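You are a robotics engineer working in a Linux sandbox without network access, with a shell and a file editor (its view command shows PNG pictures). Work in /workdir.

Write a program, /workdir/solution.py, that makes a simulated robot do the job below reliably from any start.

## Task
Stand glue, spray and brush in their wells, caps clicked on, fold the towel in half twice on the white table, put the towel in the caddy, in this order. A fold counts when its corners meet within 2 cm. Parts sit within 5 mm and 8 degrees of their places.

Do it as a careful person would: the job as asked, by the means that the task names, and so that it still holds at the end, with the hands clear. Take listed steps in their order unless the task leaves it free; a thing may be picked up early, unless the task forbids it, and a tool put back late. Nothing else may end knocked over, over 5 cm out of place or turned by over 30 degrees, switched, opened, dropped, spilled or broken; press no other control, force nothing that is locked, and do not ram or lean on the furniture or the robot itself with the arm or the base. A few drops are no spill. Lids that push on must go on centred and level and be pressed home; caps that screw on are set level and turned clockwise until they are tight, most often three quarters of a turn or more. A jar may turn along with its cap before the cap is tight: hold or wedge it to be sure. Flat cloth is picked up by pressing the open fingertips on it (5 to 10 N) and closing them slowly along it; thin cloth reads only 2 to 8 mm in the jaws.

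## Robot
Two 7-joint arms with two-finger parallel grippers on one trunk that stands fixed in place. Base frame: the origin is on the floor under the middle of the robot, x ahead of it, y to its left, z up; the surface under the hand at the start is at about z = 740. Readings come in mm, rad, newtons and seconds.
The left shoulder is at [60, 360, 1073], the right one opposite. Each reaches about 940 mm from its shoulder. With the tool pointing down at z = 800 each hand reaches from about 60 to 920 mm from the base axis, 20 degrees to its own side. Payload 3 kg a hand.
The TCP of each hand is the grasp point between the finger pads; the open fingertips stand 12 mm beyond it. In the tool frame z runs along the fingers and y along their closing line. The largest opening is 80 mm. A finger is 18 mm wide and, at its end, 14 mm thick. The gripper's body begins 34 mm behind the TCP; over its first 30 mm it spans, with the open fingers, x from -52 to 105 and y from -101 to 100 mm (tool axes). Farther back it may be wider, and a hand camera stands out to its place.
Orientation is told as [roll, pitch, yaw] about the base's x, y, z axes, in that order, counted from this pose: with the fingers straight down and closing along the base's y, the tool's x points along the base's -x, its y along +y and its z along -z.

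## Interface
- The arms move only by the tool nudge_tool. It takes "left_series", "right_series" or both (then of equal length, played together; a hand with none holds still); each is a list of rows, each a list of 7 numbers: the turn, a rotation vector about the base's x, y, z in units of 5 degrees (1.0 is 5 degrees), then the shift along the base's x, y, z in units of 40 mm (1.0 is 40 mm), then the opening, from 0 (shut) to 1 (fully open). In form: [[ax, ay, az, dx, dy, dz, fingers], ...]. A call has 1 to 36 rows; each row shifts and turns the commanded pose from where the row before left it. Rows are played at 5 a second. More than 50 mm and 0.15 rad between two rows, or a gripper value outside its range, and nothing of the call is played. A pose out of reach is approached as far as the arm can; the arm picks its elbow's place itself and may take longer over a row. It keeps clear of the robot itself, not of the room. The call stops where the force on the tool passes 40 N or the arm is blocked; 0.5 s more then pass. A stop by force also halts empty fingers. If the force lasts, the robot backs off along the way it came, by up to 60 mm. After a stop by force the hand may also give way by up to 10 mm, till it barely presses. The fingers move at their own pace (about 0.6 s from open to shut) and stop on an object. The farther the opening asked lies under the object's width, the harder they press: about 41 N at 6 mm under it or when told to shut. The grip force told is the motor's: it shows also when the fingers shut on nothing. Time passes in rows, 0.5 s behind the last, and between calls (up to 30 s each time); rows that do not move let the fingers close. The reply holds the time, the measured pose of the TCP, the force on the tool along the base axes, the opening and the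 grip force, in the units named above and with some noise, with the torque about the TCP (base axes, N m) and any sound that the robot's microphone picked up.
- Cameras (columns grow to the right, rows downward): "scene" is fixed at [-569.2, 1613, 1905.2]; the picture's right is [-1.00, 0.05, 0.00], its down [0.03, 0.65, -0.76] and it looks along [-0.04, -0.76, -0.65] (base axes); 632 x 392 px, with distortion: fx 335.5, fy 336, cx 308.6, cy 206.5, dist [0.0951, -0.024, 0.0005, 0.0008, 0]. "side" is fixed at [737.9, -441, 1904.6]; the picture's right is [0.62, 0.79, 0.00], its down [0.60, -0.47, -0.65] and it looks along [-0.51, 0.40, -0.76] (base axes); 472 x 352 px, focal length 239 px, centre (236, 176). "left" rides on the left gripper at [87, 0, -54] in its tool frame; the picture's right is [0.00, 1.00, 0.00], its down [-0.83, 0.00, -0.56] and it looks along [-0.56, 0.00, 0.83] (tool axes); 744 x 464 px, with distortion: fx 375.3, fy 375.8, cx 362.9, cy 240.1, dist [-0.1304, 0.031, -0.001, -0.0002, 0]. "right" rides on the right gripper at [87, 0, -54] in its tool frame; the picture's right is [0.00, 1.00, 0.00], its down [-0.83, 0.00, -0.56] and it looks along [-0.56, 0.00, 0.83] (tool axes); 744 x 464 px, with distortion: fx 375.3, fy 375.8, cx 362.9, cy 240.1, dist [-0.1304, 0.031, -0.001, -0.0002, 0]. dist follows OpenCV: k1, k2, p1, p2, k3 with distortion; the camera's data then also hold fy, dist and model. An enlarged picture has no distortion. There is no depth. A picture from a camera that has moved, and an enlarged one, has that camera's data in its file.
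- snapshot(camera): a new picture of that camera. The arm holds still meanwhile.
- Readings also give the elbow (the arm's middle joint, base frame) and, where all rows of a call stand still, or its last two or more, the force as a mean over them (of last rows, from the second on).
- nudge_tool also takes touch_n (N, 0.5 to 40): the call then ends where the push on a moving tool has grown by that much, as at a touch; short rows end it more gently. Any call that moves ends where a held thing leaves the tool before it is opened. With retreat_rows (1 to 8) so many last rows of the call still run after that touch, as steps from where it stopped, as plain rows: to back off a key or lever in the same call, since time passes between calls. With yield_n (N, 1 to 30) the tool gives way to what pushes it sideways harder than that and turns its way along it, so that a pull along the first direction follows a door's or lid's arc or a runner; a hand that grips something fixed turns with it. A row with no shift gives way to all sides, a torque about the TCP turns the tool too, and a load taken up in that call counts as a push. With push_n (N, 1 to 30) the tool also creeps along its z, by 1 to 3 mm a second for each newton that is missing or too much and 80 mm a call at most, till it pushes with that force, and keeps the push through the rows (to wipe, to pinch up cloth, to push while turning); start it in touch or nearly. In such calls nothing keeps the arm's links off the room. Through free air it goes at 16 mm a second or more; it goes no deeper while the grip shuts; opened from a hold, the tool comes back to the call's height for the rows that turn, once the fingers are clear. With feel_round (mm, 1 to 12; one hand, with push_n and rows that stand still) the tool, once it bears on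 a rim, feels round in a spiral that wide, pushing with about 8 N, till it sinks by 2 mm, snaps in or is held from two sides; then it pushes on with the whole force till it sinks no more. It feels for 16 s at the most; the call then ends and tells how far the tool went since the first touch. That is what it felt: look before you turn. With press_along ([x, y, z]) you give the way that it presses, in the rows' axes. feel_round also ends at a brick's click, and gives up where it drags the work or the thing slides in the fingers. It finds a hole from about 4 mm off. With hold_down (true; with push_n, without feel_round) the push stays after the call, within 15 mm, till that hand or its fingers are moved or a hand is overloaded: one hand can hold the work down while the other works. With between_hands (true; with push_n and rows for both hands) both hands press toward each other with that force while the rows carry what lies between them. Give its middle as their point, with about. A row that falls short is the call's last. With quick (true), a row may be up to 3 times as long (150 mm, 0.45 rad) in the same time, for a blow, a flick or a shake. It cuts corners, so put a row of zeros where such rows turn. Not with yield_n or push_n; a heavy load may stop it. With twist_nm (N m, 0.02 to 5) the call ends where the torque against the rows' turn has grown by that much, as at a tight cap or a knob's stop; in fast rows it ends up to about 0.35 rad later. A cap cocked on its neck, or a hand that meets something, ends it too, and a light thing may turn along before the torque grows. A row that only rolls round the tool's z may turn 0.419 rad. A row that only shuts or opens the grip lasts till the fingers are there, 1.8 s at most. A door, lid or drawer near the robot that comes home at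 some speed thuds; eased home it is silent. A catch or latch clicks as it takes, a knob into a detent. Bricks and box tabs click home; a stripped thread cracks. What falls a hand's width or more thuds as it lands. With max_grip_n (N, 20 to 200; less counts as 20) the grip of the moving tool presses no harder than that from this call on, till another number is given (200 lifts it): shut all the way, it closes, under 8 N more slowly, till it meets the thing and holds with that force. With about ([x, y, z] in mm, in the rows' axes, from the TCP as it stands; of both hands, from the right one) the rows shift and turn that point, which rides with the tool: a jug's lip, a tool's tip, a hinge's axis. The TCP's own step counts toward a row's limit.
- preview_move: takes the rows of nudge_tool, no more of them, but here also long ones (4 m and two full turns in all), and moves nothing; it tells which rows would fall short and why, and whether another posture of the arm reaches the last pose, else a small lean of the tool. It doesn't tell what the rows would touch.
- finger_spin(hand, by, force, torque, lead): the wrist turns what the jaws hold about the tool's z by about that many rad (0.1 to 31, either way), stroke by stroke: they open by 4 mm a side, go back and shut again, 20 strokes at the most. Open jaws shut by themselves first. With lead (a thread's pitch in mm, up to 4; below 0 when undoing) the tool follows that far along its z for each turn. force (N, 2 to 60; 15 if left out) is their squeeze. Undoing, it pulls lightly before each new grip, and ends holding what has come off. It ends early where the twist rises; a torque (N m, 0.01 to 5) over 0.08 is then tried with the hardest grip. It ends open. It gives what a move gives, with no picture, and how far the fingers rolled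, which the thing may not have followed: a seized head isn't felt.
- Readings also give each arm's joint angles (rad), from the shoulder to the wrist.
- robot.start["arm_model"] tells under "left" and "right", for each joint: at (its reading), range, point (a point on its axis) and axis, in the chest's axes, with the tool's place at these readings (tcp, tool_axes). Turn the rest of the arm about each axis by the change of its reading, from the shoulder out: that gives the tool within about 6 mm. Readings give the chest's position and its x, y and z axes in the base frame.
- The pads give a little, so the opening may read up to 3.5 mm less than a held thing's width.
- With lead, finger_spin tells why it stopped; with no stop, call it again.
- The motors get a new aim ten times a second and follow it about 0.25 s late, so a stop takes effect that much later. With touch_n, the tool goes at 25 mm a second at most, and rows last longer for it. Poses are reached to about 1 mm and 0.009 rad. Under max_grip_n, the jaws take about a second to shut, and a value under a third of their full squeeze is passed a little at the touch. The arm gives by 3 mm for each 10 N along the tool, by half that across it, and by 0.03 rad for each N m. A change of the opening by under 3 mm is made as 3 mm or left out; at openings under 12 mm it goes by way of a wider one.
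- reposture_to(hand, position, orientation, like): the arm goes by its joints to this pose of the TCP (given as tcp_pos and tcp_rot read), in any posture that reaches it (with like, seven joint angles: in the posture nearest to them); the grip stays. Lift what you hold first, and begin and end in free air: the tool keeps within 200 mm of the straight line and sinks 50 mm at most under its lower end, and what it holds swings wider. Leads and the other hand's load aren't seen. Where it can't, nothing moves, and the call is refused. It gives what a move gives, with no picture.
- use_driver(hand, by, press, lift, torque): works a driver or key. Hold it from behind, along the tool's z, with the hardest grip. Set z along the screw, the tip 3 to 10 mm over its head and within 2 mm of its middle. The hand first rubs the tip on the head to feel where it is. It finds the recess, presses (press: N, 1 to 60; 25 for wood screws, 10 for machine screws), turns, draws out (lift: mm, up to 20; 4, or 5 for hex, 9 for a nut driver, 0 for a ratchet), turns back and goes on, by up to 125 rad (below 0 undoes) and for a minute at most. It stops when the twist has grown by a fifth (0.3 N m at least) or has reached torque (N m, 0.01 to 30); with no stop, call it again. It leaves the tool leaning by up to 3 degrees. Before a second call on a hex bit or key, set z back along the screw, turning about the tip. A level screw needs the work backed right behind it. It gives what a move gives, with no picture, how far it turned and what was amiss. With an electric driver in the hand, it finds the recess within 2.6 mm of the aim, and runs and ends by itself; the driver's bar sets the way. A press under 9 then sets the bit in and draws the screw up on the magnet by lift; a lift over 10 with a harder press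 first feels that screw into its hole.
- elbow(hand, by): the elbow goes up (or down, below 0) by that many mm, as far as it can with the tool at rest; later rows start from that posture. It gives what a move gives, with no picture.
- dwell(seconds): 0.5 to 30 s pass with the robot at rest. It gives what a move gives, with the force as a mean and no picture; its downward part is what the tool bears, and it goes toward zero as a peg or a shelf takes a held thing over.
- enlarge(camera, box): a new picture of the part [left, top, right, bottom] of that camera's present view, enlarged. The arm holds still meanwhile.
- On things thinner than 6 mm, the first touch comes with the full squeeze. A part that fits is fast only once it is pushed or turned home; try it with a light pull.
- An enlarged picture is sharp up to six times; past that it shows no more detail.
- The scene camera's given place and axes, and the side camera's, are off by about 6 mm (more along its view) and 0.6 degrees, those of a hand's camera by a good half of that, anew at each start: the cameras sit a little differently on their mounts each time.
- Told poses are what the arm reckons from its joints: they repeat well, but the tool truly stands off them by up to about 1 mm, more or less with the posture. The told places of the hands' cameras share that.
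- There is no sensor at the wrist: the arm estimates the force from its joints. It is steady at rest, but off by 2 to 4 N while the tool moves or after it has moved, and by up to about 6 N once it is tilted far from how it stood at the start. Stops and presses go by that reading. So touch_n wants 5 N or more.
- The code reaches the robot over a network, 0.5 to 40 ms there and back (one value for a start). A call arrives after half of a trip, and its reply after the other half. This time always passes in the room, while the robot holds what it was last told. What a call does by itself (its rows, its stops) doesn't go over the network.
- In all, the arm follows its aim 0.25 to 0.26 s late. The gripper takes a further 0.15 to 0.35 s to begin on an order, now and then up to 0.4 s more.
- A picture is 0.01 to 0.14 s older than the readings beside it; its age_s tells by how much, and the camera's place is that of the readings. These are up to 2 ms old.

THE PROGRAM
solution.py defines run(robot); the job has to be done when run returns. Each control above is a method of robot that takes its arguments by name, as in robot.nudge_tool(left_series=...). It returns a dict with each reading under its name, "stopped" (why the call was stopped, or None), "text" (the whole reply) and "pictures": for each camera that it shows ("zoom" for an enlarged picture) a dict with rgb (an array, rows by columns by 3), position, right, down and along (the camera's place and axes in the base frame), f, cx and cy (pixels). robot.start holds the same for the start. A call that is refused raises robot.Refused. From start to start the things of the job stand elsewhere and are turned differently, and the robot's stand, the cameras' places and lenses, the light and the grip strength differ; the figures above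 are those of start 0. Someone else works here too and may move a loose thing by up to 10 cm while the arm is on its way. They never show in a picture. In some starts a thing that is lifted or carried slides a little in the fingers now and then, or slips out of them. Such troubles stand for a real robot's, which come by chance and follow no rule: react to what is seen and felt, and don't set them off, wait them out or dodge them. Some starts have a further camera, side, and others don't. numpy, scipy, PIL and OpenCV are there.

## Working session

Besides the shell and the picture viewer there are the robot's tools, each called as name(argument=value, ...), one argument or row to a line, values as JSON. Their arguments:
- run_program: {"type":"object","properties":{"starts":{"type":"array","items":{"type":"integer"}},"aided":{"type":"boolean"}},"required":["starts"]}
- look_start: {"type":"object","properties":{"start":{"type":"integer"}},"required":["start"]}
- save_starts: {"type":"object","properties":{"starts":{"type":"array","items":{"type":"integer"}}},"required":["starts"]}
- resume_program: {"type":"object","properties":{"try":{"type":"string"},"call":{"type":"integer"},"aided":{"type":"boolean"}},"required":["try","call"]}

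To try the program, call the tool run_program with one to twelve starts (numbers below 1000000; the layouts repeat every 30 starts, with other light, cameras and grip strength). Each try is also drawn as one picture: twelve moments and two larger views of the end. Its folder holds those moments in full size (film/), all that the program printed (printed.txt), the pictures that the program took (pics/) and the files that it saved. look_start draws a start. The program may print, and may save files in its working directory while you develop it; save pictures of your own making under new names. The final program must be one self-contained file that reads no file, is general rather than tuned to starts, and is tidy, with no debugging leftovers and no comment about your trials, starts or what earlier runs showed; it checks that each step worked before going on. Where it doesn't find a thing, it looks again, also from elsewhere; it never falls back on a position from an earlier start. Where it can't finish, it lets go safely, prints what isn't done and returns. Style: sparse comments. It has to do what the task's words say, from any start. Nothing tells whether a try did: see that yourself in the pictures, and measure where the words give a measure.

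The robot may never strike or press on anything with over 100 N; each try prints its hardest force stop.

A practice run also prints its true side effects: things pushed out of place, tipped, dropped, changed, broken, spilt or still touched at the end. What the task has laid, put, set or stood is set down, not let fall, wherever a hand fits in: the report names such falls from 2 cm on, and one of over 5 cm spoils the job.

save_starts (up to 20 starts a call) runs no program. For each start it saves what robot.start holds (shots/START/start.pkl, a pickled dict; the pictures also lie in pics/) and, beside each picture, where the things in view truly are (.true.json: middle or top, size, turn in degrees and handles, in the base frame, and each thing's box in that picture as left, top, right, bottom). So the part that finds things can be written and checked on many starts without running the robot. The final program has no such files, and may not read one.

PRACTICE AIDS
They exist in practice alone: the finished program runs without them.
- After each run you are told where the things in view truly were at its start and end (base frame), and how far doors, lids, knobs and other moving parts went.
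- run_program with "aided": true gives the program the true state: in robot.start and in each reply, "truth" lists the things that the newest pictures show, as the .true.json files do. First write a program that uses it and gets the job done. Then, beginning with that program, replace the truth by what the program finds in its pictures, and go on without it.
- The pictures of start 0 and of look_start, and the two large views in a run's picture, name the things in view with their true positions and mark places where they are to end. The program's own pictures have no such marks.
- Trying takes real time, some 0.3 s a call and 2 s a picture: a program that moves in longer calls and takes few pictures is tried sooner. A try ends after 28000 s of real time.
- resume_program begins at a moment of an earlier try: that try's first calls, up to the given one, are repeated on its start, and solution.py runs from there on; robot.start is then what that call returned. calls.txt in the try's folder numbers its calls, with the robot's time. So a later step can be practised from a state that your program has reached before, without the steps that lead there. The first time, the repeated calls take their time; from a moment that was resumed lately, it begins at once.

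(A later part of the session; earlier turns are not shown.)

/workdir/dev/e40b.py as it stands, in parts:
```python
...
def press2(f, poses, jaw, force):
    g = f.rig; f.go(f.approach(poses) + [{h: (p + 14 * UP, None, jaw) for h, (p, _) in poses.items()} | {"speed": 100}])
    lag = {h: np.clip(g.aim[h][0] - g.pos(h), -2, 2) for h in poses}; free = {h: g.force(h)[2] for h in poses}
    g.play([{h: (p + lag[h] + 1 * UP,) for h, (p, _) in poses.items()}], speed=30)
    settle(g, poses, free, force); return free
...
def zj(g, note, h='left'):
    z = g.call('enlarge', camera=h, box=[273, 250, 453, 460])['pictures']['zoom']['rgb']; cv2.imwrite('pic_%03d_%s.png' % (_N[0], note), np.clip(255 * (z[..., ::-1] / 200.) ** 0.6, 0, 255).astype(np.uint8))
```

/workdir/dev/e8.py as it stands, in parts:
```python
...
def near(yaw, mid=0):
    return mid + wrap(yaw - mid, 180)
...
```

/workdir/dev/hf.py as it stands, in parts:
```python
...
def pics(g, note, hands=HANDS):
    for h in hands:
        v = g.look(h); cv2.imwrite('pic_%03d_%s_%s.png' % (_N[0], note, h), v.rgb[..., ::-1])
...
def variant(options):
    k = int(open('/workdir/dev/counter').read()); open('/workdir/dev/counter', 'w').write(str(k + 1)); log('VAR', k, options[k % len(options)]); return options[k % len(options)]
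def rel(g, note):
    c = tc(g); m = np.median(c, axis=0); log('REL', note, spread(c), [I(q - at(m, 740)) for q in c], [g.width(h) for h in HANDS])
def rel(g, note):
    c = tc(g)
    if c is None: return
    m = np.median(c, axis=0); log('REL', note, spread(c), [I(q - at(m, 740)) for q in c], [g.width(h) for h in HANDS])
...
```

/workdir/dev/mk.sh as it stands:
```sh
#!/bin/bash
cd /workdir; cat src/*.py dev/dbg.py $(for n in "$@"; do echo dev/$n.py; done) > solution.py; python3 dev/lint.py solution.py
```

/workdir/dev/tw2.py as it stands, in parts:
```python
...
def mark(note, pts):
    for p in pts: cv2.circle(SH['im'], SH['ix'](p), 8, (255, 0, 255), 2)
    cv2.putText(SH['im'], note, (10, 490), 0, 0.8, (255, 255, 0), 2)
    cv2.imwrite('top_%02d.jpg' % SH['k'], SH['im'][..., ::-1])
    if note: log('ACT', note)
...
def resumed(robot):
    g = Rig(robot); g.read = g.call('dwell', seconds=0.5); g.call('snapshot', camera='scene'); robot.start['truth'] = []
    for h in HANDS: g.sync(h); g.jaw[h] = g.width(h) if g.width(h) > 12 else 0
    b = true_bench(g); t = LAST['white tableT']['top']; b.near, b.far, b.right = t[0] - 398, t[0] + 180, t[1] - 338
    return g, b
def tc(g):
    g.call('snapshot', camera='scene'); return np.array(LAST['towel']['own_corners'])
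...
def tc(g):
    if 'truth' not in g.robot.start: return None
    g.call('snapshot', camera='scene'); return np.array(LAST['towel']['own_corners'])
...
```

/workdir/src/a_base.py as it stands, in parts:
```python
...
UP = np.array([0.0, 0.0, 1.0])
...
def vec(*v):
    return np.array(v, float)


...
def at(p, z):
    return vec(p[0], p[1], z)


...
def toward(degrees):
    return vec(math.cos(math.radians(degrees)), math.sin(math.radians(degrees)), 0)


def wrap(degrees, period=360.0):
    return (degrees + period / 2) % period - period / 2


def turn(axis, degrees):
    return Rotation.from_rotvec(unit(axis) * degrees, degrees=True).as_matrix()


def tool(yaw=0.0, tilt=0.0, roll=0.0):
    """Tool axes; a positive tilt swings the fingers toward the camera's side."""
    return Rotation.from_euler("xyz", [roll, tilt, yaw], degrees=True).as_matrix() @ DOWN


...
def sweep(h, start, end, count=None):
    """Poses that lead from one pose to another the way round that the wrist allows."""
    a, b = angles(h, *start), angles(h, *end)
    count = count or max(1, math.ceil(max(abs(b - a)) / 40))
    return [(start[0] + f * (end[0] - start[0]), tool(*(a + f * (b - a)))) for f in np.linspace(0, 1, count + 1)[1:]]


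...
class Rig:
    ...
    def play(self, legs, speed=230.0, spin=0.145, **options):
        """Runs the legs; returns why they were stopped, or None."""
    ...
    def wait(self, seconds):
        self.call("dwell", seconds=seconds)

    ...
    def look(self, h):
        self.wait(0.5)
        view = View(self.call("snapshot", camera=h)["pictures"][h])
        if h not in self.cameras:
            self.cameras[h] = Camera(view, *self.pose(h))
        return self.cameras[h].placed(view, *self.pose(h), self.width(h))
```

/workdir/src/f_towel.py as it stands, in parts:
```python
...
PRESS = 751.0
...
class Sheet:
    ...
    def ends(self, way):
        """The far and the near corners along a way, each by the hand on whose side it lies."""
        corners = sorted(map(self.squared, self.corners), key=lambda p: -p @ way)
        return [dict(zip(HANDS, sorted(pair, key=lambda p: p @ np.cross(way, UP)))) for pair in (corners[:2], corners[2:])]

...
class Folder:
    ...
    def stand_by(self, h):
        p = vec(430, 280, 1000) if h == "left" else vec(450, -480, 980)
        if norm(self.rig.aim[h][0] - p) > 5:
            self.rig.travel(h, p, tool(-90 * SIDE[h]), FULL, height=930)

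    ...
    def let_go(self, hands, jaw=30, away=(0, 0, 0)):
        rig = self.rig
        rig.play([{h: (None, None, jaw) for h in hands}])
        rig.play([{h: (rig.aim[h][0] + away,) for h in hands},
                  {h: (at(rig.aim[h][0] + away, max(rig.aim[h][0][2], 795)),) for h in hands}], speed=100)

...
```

View /workdir/view/a.png

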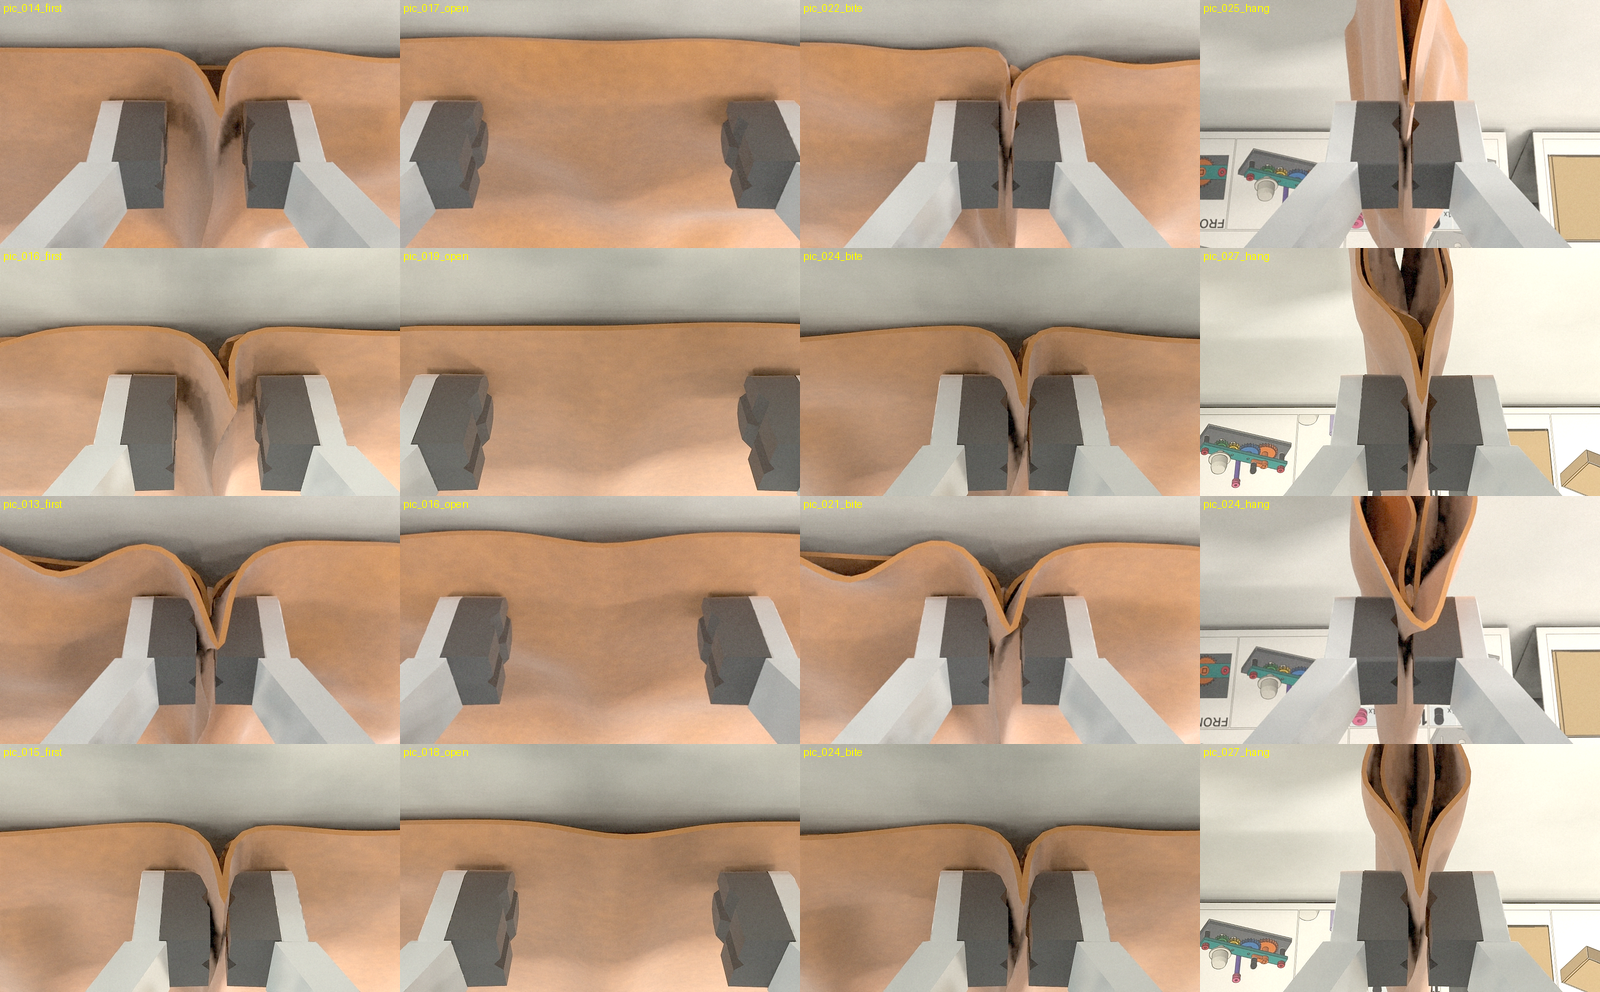

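```bash
cd /workdir; tail -n 3 runs/074_start12/calls.txt | cut -c1-120; grep -h "out of reach" runs/073_start7/log.txt | head -1 | cut -c150-700; cat > dev/e43.py <<'E'
V = [dict(at='crease2'), dict(at='stack'), dict(at='centre'), dict(at='crease1')]
def top(f, note):
    s = f.look(330); rel(f.rig, note); return s
def main(robot):
    v = variant(V); g, b = resumed(robot); f = Folder(b); c0 = tc(g); f.place = c0.mean(0) + (78, -78, 0)
    s = top(f, 'before'); f.stand_by('right'); far, near = s.ends(vec(1, 0, 0))
    p, out, L = dict(crease2=((far['left'] + far['right']) / 2, 0, 150), crease1=((far['right'] + near['right']) / 2, -90, 150), stack=(near['left'], 135, 205), centre=(far['right'], -45, 205))[v['at']]
    inset = 15 if L < 200 else 24; h = 'left'
    yaw = out - 90 if out != 135 and out != -90 else out - 270 if out == 135 else 0
    if out == -45: yaw = 45
    side = 1 if wrap(yaw - out + 90) == 0 else -1
    pose = (at(p - inset * toward(out), PRESS + 5), tool(yaw)); mark(v['at'], [pose[0]])
    press2(f, {h: pose}, 52, 11)
    g.play([{h: (None, None, 0)}], max_grip_n=40); g.play([{h: (g.aim[h][0] + 3 * UP, None, 0)}, {h: (), "rows": 2}], max_grip_n=200); rel(g, 'nipped'); zj(g, 'nip')
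    g.play([{h: (at(p - 40 * toward(out), 800),)}], speed=60); rel(g, 'low'); pics(g, 'low', [h])
    g.play([{h: (at(p - 70 * toward(out), 760 + L + 25),)}], speed=80); rel(g, 'hang'); pics(g, 'hang', [h])
    def P(a, z, roll): return {h: (vec(380 + a, -100, z), turn((0, 1, 0), roll) @ tool(-90 * side))}
    e = L - 150
    g.play([{h: q} for q in sweep(h, g.aim[h], P(0, 935 + e, 0)[h])] + [P(0, 930 + e, 45)], speed=100, spin=0.1); g.wait(1)
    g.play([P(*q) for q in [(0, 900 + e, 45), (50 + e / 3, 870 + e / 2, 45), (100 + e, 835, 45), (130 + e, 812, 45), (165 + e, 778, 25), (180 + e, 764, 10)]], speed=100); rel(g, 'laid')
    f.let_go([h], 30, (10, 0, 0)); f.place = vec(480, -100, 0); top(f, 'after')
E
bash dev/mk.sh tw2 hf e40b e43; echo 0 > dev/counter
```

```text
171 284.8 s nudge_tool
172 285.9 s nudge_tool
173 285.9 s snapshot
-0.1] w3.2 g25 elbows [138.0, 108.0, 1265.9] [258.0, -268.2, 1315.0] joints [1.471, 0.733, -0.695, 1.569, 0.419, 0.923, 0.674] [0.567, 0.49, -0.354, 1.735, 0.264, 1.297, -2.993] !! left hand out of reach, approached as far as the arm can: row 1 (row 1: the arm would meet the other arm; short by 13.0 mm and 0.035 rad)
UNDEFINED f in top
UNDEFINED note in top
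UNDEFINED s in top
```

resume_program(
  try="074_start12",
  call=173,
  aided=true,
)

```text
start 12: the program ran to its end; ended at 333 s after 38 calls; force stops 0; side effects: none; picture: runs/075_start12/film.png
truly, at the start (base frame, mm): glue stick middle [477.0, 154.0, 786.0], turned -128.0 degrees; bed spray middle [551.0, 250.0, 792.0], turned -128.0 degrees; nozzle brush middle [422.0, 275.0, 752.0], turned -38.0 degrees; glue cap middle [504.0, 287.0, 757.0], turned -128.0 degrees; spray cap middle [429.0, 190.0, 760.0], turned -128.0 degrees; towel middle [514.0, -253.0, 767.0], its own corners [[471.0, -273.0, 744.0], [550.0, -341.0, 757.0], [459.0, -308.0, 757.0], [521.0, -135.0, 741.0]], 19% lying open; white table top [696.0, -283.0, 740.0], turned -90.0 degrees; caddy top [471.0, 236.0, 744.0], turned -128.0 degrees; caddy middle [495.0, 218.0, 756.0], turned -128.0 degrees; box leaflet middle [985.0, 57.0, 873.0], turned -90.0 degrees; winder leaflet middle [985.0, -393.0, 873.0], turned -90.0 degrees
truly, at the end (base frame, mm): glue stick middle [477.0, 154.0, 786.0], turned -128.0 degrees; bed spray middle [551.0, 250.0, 792.0], turned -128.0 degrees; nozzle brush middle [422.0, 275.0, 752.0], turned -38.0 degrees; glue cap middle [504.0, 287.0, 757.0], turned -128.0 degrees; spray cap middle [429.0, 190.0, 760.0], turned -128.0 degrees; towel middle [498.0, -102.0, 748.0], its own corners [[443.0, -24.0, 742.0], [432.0, -37.0, 741.0], [425.0, -28.0, 742.0], [425.0, -48.0, 745.0]], 25% lying open; white table top [696.0, -283.0, 740.0], turned -90.0 degrees; caddy top [471.0, 236.0, 744.0], turned -128.0 degrees; caddy middle [495.0, 218.0, 756.0], turned -128.0 degrees; fan carrier middle [686.0, 539.0, 764.0],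 turned 0.0 degrees
```

```bash
cd /workdir; ls; ls dev src; wc -l src/*.py dev/old/*; cat src/a_base.py
```

```text
dev
pics
runs
shots
solution.py
src
start0
view
dev:
an33.py
an33b.py
base0.py
cal0.py
counter
dbg.py
e1.py
e10.py
e11.py
e12.py
e13.py
e14.py
e15.py
e16.py
e17.py
e18.py
e19.py
e2.py
e20.py
e21.py
e22.py
e23.py
e24.py
e25.py
e26.py
e27.py
e28.py
e29.py
e3.py
e30.py
e31.py
e32.py
e33.py
e34.py
e35.py
e36.py
e37.py
e38.py
e39.py
e4.py
e40.py
e40b.py
e41.py
e42.py
e43.py
e5.py
e6.py
e7.py
e8.py
e9.py
fit0.py
fit1.py
fit2.py
fit3.py
hf.py
last.sh
layout.py
layout2.py
lg.sh
lib.py
lint.py
mk.sh
mont.py
old
rect.py
sm.py
t1.py
tips.py
tops.py
tops2.py
truth0.py
tw.py
tw2.py

src:
a_base.py
b_view.py
c_things.py
d_bench.py
f_towel.py
g_fold.py
   254 src/a_base.py
   155 src/b_view.py
   298 src/c_things.py
    85 src/d_bench.py
   341 src/f_towel.py
    48 src/g_fold.py
   227 dev/old/a_base.py
   120 dev/old/b_view.py
   319 dev/old/c_things.py
   354 dev/old/d_stow.py
   354 dev/old/d_stow_v1.py
   203 dev/old/f_towel_v1.py
   330 dev/old/f_towel_v2.py
    92 dev/old/g_fold_v1.py
  3180 total
"""Stow glue, spray and brush in the caddy, fold the towel twice and lay it in the tray."""
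import functools
import itertools
import math
import re

import cv2
import numpy as np
from scipy import ndimage
from scipy.optimize import least_squares
from scipy.spatial import cKDTree
from scipy.spatial.transform import Rotation

HANDS = ("left", "right")
SIDE = {"left": 1.0, "right": -1.0}
OTHER = {"left": "right", "right": "left"}
DOWN = np.diag([-1.0, 1.0, -1.0])
UP = np.array([0.0, 0.0, 1.0])
TABLE = 740.0
TIP = 12.0
FULL = 80.0
LENS = np.array([87.0, 0.0, -54.0])


class Failed(Exception):
    """A step that could not be brought about."""


# ---------------------------------------------------------------- geometry

def vec(*v):
    return np.array(v, float)


def norm(v):
    return float(np.linalg.norm(v))


def unit(v):
    return np.asarray(v, float) / max(norm(v), 1e-9)


def at(p, z):
    return vec(p[0], p[1], z)


def heading(v):
    return math.degrees(math.atan2(v[1], v[0]))


def toward(degrees):
    return vec(math.cos(math.radians(degrees)), math.sin(math.radians(degrees)), 0)


def wrap(degrees, period=360.0):
    return (degrees + period / 2) % period - period / 2


def turn(axis, degrees):
    return Rotation.from_rotvec(unit(axis) * degrees, degrees=True).as_matrix()


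def tool(yaw=0.0, tilt=0.0, roll=0.0):
    """Tool axes; a positive tilt swings the fingers toward the camera's side."""
    return Rotation.from_euler("xyz", [roll, tilt, yaw], degrees=True).as_matrix() @ DOWN


def twist(a, b):
    return Rotation.from_matrix(b @ a.T).as_rotvec()


def spun(rotvec):
    return Rotation.from_rotvec(rotvec).as_matrix()


def shoulder(h):
    return vec(60, 360 * SIDE[h], 1073)


def angles(h, p, axes):
    """Yaw, tilt and roll of a tool, the yaw counted within the range of that hand's wrist."""
    roll, tilt, yaw = Rotation.from_matrix(axes @ DOWN).as_euler("xyz", degrees=True)
    middle = heading(p - shoulder(h)) - 45 * SIDE[h]
    return vec(middle + wrap(yaw - middle), tilt, roll)


def stretch(h, p, axes):
    """How far the wrist has to be from the shoulder for this pose."""
    flange = p - 210 * axes[:, 2] - shoulder(h)
    along = flange @ axes[:, 2]
    return math.hypot(norm(flange - along * axes[:, 2]) - 88, along)


def within_reach(h, p, axes):
    middle = heading(p - shoulder(h)) - 45 * SIDE[h]
    return 218 < stretch(h, p, axes) < 692 and abs(angles(h, p, axes)[0] - middle) < 155


def sweep(h, start, end, count=None):
    """Poses that lead from one pose to another the way round that the wrist allows."""
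    a, b = angles(h, *start), angles(h, *end)
    count = count or max(1, math.ceil(max(abs(b - a)) / 40))
    return [(start[0] + f * (end[0] - start[0]), tool(*(a + f * (b - a)))) for f in np.linspace(0, 1, count + 1)[1:]]


def climb(score, start, steps, rounds):
    """Pattern search for the best score; the steps are halved after each round."""
    best, top = vec(*start), score(vec(*start))
    for moves in (np.diag(steps) / 2 ** k for k in range(rounds)):
        for _ in range(12):
            value, trial = max(((score(best + m), best + m) for m in (*moves, *-moves)), key=lambda t: t[0])
            if value <= top:
                break
            top, best = value, trial
    return best, top


# ---------------------------------------------------------------- motion

class Rig:
    """Absolute, straight moves on top of the robot's relative rows."""

    def __init__(self, robot):
        self.robot = robot
        self.read = robot.start
        self.aim, self.clicks = {}, 0
        self.jaw = {h: min(FULL, self.width(h)) for h in HANDS}
        self.cameras = {}
        for h in HANDS:
            self.sync(h)

    def pos(self, h):
        return vec(*self.read[h + "_tcp_pos"])

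    def axes(self, h):
        return Rotation.from_euler("xyz", self.read[h + "_tcp_rot"]).as_matrix() @ DOWN

    def pose(self, h):
        return self.pos(h), self.axes(h)

    def width(self, h):
        return float(self.read[h + "_gripper_width"])

    def force(self, h):
        return vec(*self.read[h + "_wrist_force"])

    def joints(self, h):
        return vec(*self.read[h + "_joint angles"])

    def sync(self, h):
        self.aim[h] = self.pose(h)

    def call(self, name, **args):
        reply = getattr(self.robot, name)(**args)
        if "left_tcp_pos" in reply:
            self.read = reply
        self.clicks += len(re.findall("heard:.*(?:snap|click)", reply["text"]))
        return reply

    def rows(self, legs, speed, spin):
        """Rows for legs of the form {hand: (position, axes, opening)}; None keeps a value."""
        hands = [h for h in HANDS if any(h in leg for leg in legs)]
        state = {h: (*self.aim[h], self.jaw[h]) for h in hands}
        rows = {h: [] for h in hands}
        for leg in legs:
            count, goal = leg.get("rows", 1), {}
            for h in hands:
                wish = (*leg.get(h, ()), None, None, None)
                goal[h] = tuple(old if new is None else new for old, new in zip(state[h], wish))
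                count = max(count, math.ceil(norm(goal[h][0] - state[h][0]) * 5 / leg.get("speed", speed) - 1e-6),
                            math.ceil(norm(twist(state[h][1], goal[h][1])) / spin - 1e-6))
            for h in hands:
                step = [*np.degrees(twist(state[h][1], goal[h][1])) / (5 * count),
                        *(goal[h][0] - state[h][0]) / (40 * count)]
                jaws = np.linspace(state[h][2], goal[h][2], count + 1)[1:] if leg.get("slow") else [goal[h][2]] * count
                rows[h] += [[*map(float, step), float(np.clip(j / FULL, 0, 1))] for j in jaws]
            state = goal
        return rows

    def play(self, legs, speed=230.0, spin=0.145, **options):
        """Runs the legs; returns why they were stopped, or None."""
        rows = self.rows(legs, speed, spin)
        total = len(next(iter(rows.values())))
        size = math.ceil(total / math.ceil(total / 36))
        for first in range(0, total, size):
            part = {h: r[first:first + size] for h, r in rows.items()}
            reply = self.call("nudge_tool", **{h + "_series": r for h, r in part.items()}, **options)
            stop = reply["stopped"] or ("out of reach" if "hand out of reach" in reply["text"] else None)
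            last = re.search(r"stopped in row (\d+)", reply["text"])
            for h, r in part.items():
                p, axes = self.aim[h]
                for row in r:
                    p = p + 40 * vec(*row[3:6])
                    axes = Rotation.from_rotvec(5 * vec(*row[:3]), degrees=True).as_matrix() @ axes
                self.aim[h] = (p, axes)
                self.jaw[h] = FULL * r[min(int(last[1]) if last else 36, len(r)) - 1][6]
                if norm(p - self.pos(h)) > 8 and not stop and "push_n" not in options: log('NOTE desync', h, (p - self.pos(h)).round())
                if stop or "push_n" in options or norm(p - self.pos(h)) > 8:
                    self.sync(h)
            if stop:
                return stop
        return None

    def move(self, h, p=None, axes=None, jaw=None, **options):
        return self.play([{h: (p, axes, jaw)}], **options)

    def shift(self, h, by, **options):
        return self.move(h, self.aim[h][0] + by, **options)

    def grip(self, h, jaw, **options):
        self.play([{h: (None, None, jaw)}], **options)
        return self.width(h)

    def wait(self, seconds):
        self.call("dwell", seconds=seconds)

    def can(self, legs):
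        """Whether the arms could play the legs."""
        rows = self.rows(legs, 1e5, 10)
        try:
            return "every row is in reach" in self.call("preview_move", **{h + "_series": r for h, r in rows.items()})["text"]
        except self.robot.Refused:
            return False

    def reaches(self, h, poses):
        return self.can([{h: pose} for pose in poses])

    def route(self, h, start, end, height):
        """Up to a height, across and down."""
        over = [(at(p, max(p[2], height)), axes) for p, axes in (start, end)]
        poses = [over[0], *sweep(h, *over), end]
        return [b for a, b in zip([start, *poses], poses) if norm(a[0] - b[0]) + norm(twist(a[1], b[1])) > 1e-4] or [end]

    def travel(self, h, p, axes, jaw=None, height=910.0, **options):
        legs = [{h: pose} for pose in self.route(h, self.aim[h], (p, axes), height)]
        legs[min(1, len(legs) - 1)][h] += (jaw,)
        stop = self.play(legs, **options)
        if stop:
            self.shift(h, 30 * UP, speed=60)
            raise Failed(f"the {h} hand was stopped on its way: {stop}")

    def glide(self, poses):
        """Legs that take the hands to their poses together, each in a straight line."""
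        return [dict(zip(poses, step)) for step in zip(*(sweep(h, self.aim[h], poses[h], 4) for h in poses))]

    def park(self, h):
        self.travel(h, vec(330, 560 * SIDE[h], 1020), tool(), FULL)

    def look(self, h):
        self.wait(0.5)
        view = View(self.call("snapshot", camera=h)["pictures"][h])
        if h not in self.cameras:
            self.cameras[h] = Camera(view, *self.pose(h))
        return self.cameras[h].placed(view, *self.pose(h), self.width(h))
```

```bash
cd /workdir; cat src/b_view.py src/d_bench.py
```

```text
# ---------------------------------------------------------------- pictures

class View:
    """A picture with its camera model."""

    def __init__(self, picture):
        self.rgb = np.ascontiguousarray(picture["rgb"][..., :3], dtype=np.uint8)
        self.eye = vec(*picture["position"])
        self.axes = Rotation.from_matrix(np.array([picture[k] for k in ("right", "down", "along")]).T).as_matrix()
        self.lens = np.array([[picture["f"], 0, picture["cx"]], [0, picture.get("fy", picture["f"]), picture["cy"]], [0, 0, 1]])
        self.dist = vec(*picture.get("dist", [0] * 5))
        self.open = np.ones(self.rgb.shape[:2], bool)
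        self.image = balanced(self.rgb)
        self.tones = tones(self.image)

    def project(self, points):
        q = (np.asarray(points, float) - self.eye) @ self.axes
        depth = np.maximum(q[..., 2], 1e-3)
        x, y = np.clip(q[..., 0] / depth, -2, 2), np.clip(q[..., 1] / depth, -2, 2)
        k1, k2, p1, p2, k3 = self.dist
        r = x * x + y * y
        gain = 1 + r * (k1 + r * (k2 + r * k3))
        u = x * gain + 2 * p1 * x * y + p2 * (r + 2 * x * x)
        v = y * gain + p1 * (r + 2 * y * y) + 2 * p2 * x * y
        return np.stack([self.lens[0, 0] * u + self.lens[0, 2], self.lens[1, 1] * v + self.lens[1, 2]], -1)

    def rays(self, pixels):
        pixels = np.asarray(pixels, float).reshape(-1, 1, 2)
        flat = cv2.undistortPointsIter(pixels, self.lens, self.dist, None, None, (cv2.TERM_CRITERIA_COUNT, 20, 0))
        return np.c_[flat.reshape(-1, 2), np.ones(len(flat))] @ self.axes.T

    def on_level(self, pixels, z):
        rays = self.rays(pixels)
        return self.eye + rays * ((z - self.eye[2]) / rays[:, 2:])

    def sample(self, image, points, outside=0):
        uv = self.project(points).astype(np.float32)
        return cv2.remap(image, uv[..., 0], uv[..., 1], cv2.INTER_LINEAR, borderValue=outside)

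    def edges(self, pixels, normals, reach, hidden=None, rising=False):
        """The sharpest edge near each pixel along its normal, and whether there is one."""
        steps = np.arange(-reach - 2, reach + 2.01, 0.25)
        grid = (pixels[:, None] + normals[:, None] * steps[:, None]).astype(np.float32)
        profile = cv2.remap(np.sqrt(self.image), grid[..., 0], grid[..., 1], cv2.INTER_CUBIC)
        slope = 4 * ndimage.gaussian_filter1d(profile, 3, axis=1, order=1)[:, 8:-8]
        sharp = slope.sum(2) / 3 ** 0.5 if rising else np.linalg.norm(slope, axis=2)
        best = sharp.argmax(1)
        clear = (self.open if hidden is None else self.open & ~hidden).astype(np.uint8)
        seen = cv2.remap(clear, grid[..., 0], grid[..., 1], cv2.INTER_NEAREST).all(1)
        found = seen & (best > 0) & (best < sharp.shape[1] - 1) & (sharp.max(1) > 0.025)
        return pixels + normals * steps[8:-8][best][:, None], found, seen


class Camera:
    """A hand camera, whose true seat on the gripper is found from the outline of the open pads."""

    PADS = np.array([(6.7, s * (40 + d), 11.4, 0, -1) for s in (-1, 1) for d in (2, 3.5, 5, 6.5, 8)]
                    + [(x, s * 40, z, -s, 0) for s in (-1, 1)
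                       for x, z in ((-4.4, 11.4), (-5.6, 10.9), (-6.5, 10.2), (-7.1, 9.2), (-7.6, 8.1))])
    SPREAD = vec(2.2, 2.2, 4.2, 0.0035, 0.0035, 0.0035)

    def __init__(self, view, p, axes):
        self.told, self.errors = ((view.eye - p) @ axes, axes.T @ view.axes), []

    def seat(self, view, error, p=np.zeros(3), axes=np.eye(3)):
        eye, own = self.told
        view.eye, view.axes = p + axes @ (eye + own @ error[:3]), axes @ own @ spun(error[3:])
        return view

    def calibrate(self, view):
        light, normals = np.log(view.image.max(2) + 0.05), self.PADS[:, 3:]

        def pads(q):
            return self.seat(view, q * self.SPREAD).project(self.PADS[:, :3])

        def contrast(q):
            inner, outer = (ndimage.map_coordinates(light, (pads(q) + d * normals).T[::-1], order=1) for d in (-5, 5))
            return np.minimum(outer - inner, 0.5).sum() - 0.5 * np.sum(inner > -0.7) - 0.05 * q @ q

        q = max((0.8 * vec(*q, 0, 0, 0) for q in itertools.product(range(-5, 6), repeat=3)), key=contrast)
        for reach in (8, 4):
            edges, found, _ = view.edges(pads(q), normals, reach, rising=True)

            def misfit(z):
                return np.sum((pads(z) - edges) * normals, 1)[found]

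            q = least_squares(lambda z: np.r_[2 * np.arcsinh(misfit(z)), z], q).x
        if np.sum(abs(misfit(q)) < 0.8) >= 18:
            self.errors.append(q * self.SPREAD)

    def placed(self, view, p, axes, opening):
        """The view from where the camera truly is, with the fingers masked."""
        if opening > FULL - 1 and len(self.errors) < 3:
            self.calibrate(view)
        self.seat(view, np.median(self.errors or [np.zeros(6)], axis=0), p, axes)
        half = max(opening / 2 - 2.5, 0)
        (left, v), (right, _) = view.project(p + np.array([[11, -half, 13], [11, half, 13]]) @ axes.T).astype(int)
        view.open[max(v - 4, 0):, :left + 1] = view.open[max(v - 4, 0):, right:] = False
        return view


class Chart:
    """A level grid on the table: rows run along x, columns along y."""

    def __init__(self, low, high, cell):
        self.low, self.cell = vec(*low[:2]), cell
        self.x, self.y = np.meshgrid(np.arange(low[0], high[0], cell), np.arange(low[1], high[1], cell), indexing="ij")

    def points(self, z):
        return np.dstack([self.x, self.y, np.full(self.x.shape, z)])

    def place(self, contour):
        return self.low + self.cell * np.asarray(contour, float).reshape(-1, 2)[:, ::-1]

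    def index(self, places):
        return np.round((np.asarray(places)[..., :2] - self.low) / self.cell).astype(int)


def balanced(rgb):
    """The picture with its bright, dull parts (the table) made neutral grey of level 1."""
    image = rgb.astype(np.float32)
    top, low = image.max(2), image.min(2)
    dull = (top - low < 0.3 * top) & (top < 250)
    if dull.sum() < 500:
        return image / 160
    bright = dull & (top >= np.percentile(top[dull], 55))
    return image / np.median(image[bright], axis=0)


def tones(image):
    """Masks of the colours that matter."""
    r, g, b = np.moveaxis(cv2.GaussianBlur(image, (0, 0), 0.7), -1, 0) + 0.01
    top, low = np.maximum.reduce([r, g, b]), np.minimum.reduce([r, g, b])
    return {
        "blue": (b > 1.45 * r) & (b > 1.2 * g) & (g > 1.1 * r),
        "purple": (r > 1.06 * g) & (b > 1.35 * g) & (b > 1.1 * r),
        "green": (g > 1.5 * r) & (g > 0.95 * b),
        "red": (r > 1.9 * g) & (r > 1.6 * b) & (g < 1.2 * b),
        "yellow": (g > 1.3 * b) & (g > 0.55 * r) & (g < 1.1 * r),
        "orange": (b < 0.62 * r) & (g < 0.74 * r) & (g - b > 0.05 * r),
        "white": (low > 0.72 * top) & (top > 0.3),
    }


def blobs(mask, least):
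    count, labels, stats, _ = cv2.connectedComponentsWithStats(mask.astype(np.uint8), connectivity=4)
    order = sorted(range(1, count), key=lambda k: -stats[k, cv2.CC_STAT_AREA])
    return [labels == k for k in order if stats[k, cv2.CC_STAT_AREA] >= least]


def outline(mask):
    contours, _ = cv2.findContours(mask.astype(np.uint8), cv2.RETR_EXTERNAL, cv2.CHAIN_APPROX_NONE)
    return max(contours, key=len).reshape(-1, 2)


# ---------------------------------------------------------------- the table and what is on it

ORDER = ("glue", "spray", "brush", "glue cap", "spray cap")


@functools.cache
def hand_points(opening):
    """Points on the skin of the fingers, gripper, camera and wrist, in the tool's axes."""
    near = opening / 2
    boxes = [(-32, 32, -101, 101, -105, -34), (-53, -30, -19, 19, -82, -43), (30, 105, -22, 22, -80, -40),
             (-50, 50, -50, 50, -260, -105)]
    for s in (-1, 1):
        boxes += [(-9, 9, s * near, s * (near + 14), -10, TIP), (-11, 11, s * near, s * (near + 27), -34, -10)]
    points = []
    for box in boxes:
        lines = [np.linspace(a, b, 2 + int(abs(b - a) / 14)) for a, b in zip(box[::2], box[1::2])]
        grid = np.stack(np.meshgrid(*lines, indexing="ij"), -1)
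        skin = np.ones(grid.shape[:3], bool)
        skin[1:-1, 1:-1, 1:-1] = False
        points.append(grid[skin])
    return np.vstack(points)


def table_limits(view):
    """The table's near edge and where other things begin on its far and right sides, or None."""
    light = cv2.GaussianBlur(np.log(view.image.mean(2) + 0.05), (0, 0), 1.2)
    smooth = cv2.erode(((np.hypot(*np.gradient(light)) < 0.025) & view.tones["white"] & view.open).astype(np.uint8), None)
    chart = Chart(view.eye[:2] - (350, 600), view.eye[:2] + (550, 300), 4.0)
    level = chart.points(TABLE)
    found = blobs(cv2.morphologyEx(view.sample(smooth, level), cv2.MORPH_OPEN, np.ones((3, 3))), 10000)
    if not found:
        return None
    bare = found[0]
    ahead = np.where(bare, chart.x, np.nan)[:, (abs(chart.y[0] - view.eye[1]) < 80) & bare.any(0)]
    near, far = np.median(np.nanmin(ahead, 0)) - 5, np.median(np.nanmax(ahead, 0)) + 5
    towel = ndimage.binary_dilation(view.sample(view.tones["orange"].astype(np.uint8), level), iterations=8)
    unseen = ndimage.binary_dilation(view.sample(view.open.astype(np.uint8), level) == 0, iterations=4)
    taken = ndimage.binary_opening(~bare & ~towel & ~unseen, iterations=3) & (abs(chart.x - near - 220) < 180)
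    right = chart.y[taken & (chart.y < view.eye[1] - 120)].max(initial=chart.y.min())
    return (near, far, right) if far - near > 450 else None


class Bench:
    """What is known of the table, the caddy and its things."""

    def __init__(self, rig):
        self.rig, self.caddy = rig, None
        self.near = self.far = self.right = None
        self.done, self.loose = set(), {}

    def standing(self):
        return {name: stowed(name, self.caddy, name + " cap" in self.done) for name in WELLS if name in self.done}

    def things(self, but=None):
        return [thing for name, thing in (self.standing() | self.loose).items() if name != but]

    def headroom(self, points, things, margin=3.0):
        """How far the points stay above whatever is under them."""
        under = np.maximum.reduce([self.caddy.level(points, margin), 825 * (points[:, 1] < self.right + margin),
                                   np.minimum(TABLE + 1.4 * (points[:, 0] + margin - self.far), 1015)])
        low = points[:, 2] < 900
        if things and low.any():
            discs = np.vstack([thing.discs() for thing in things])
            over = np.linalg.norm(points[low, None, :2] - discs[:, :2], axis=2) < discs[:, 3] + margin + 5
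            under[low] = np.maximum(under[low], (over * discs[:, 2]).max(1))
        return float((points[:, 2] - under).min())

    def room(self, pose, opening, things, margin=3.0):
        return self.headroom(pose[0] + hand_points(opening) @ pose[1].T, things, margin)

    def overlook(self, h, p, height, yaw):
        """A picture from straight above a place."""
        axes = tool(yaw, 25)
        self.rig.travel(h, at(p, TABLE + height) - axes @ LENS, axes, FULL, height=880)
        return self.rig.look(h)

    def measure_table(self):
        for x, y in ((490, -230), (450, -300), (560, -150)):
            limits = table_limits(self.overlook("right", (x, y), 580, 0))
            if limits:
                self.near, self.far, self.right = limits
                return
        raise Failed("the table was not found")
```

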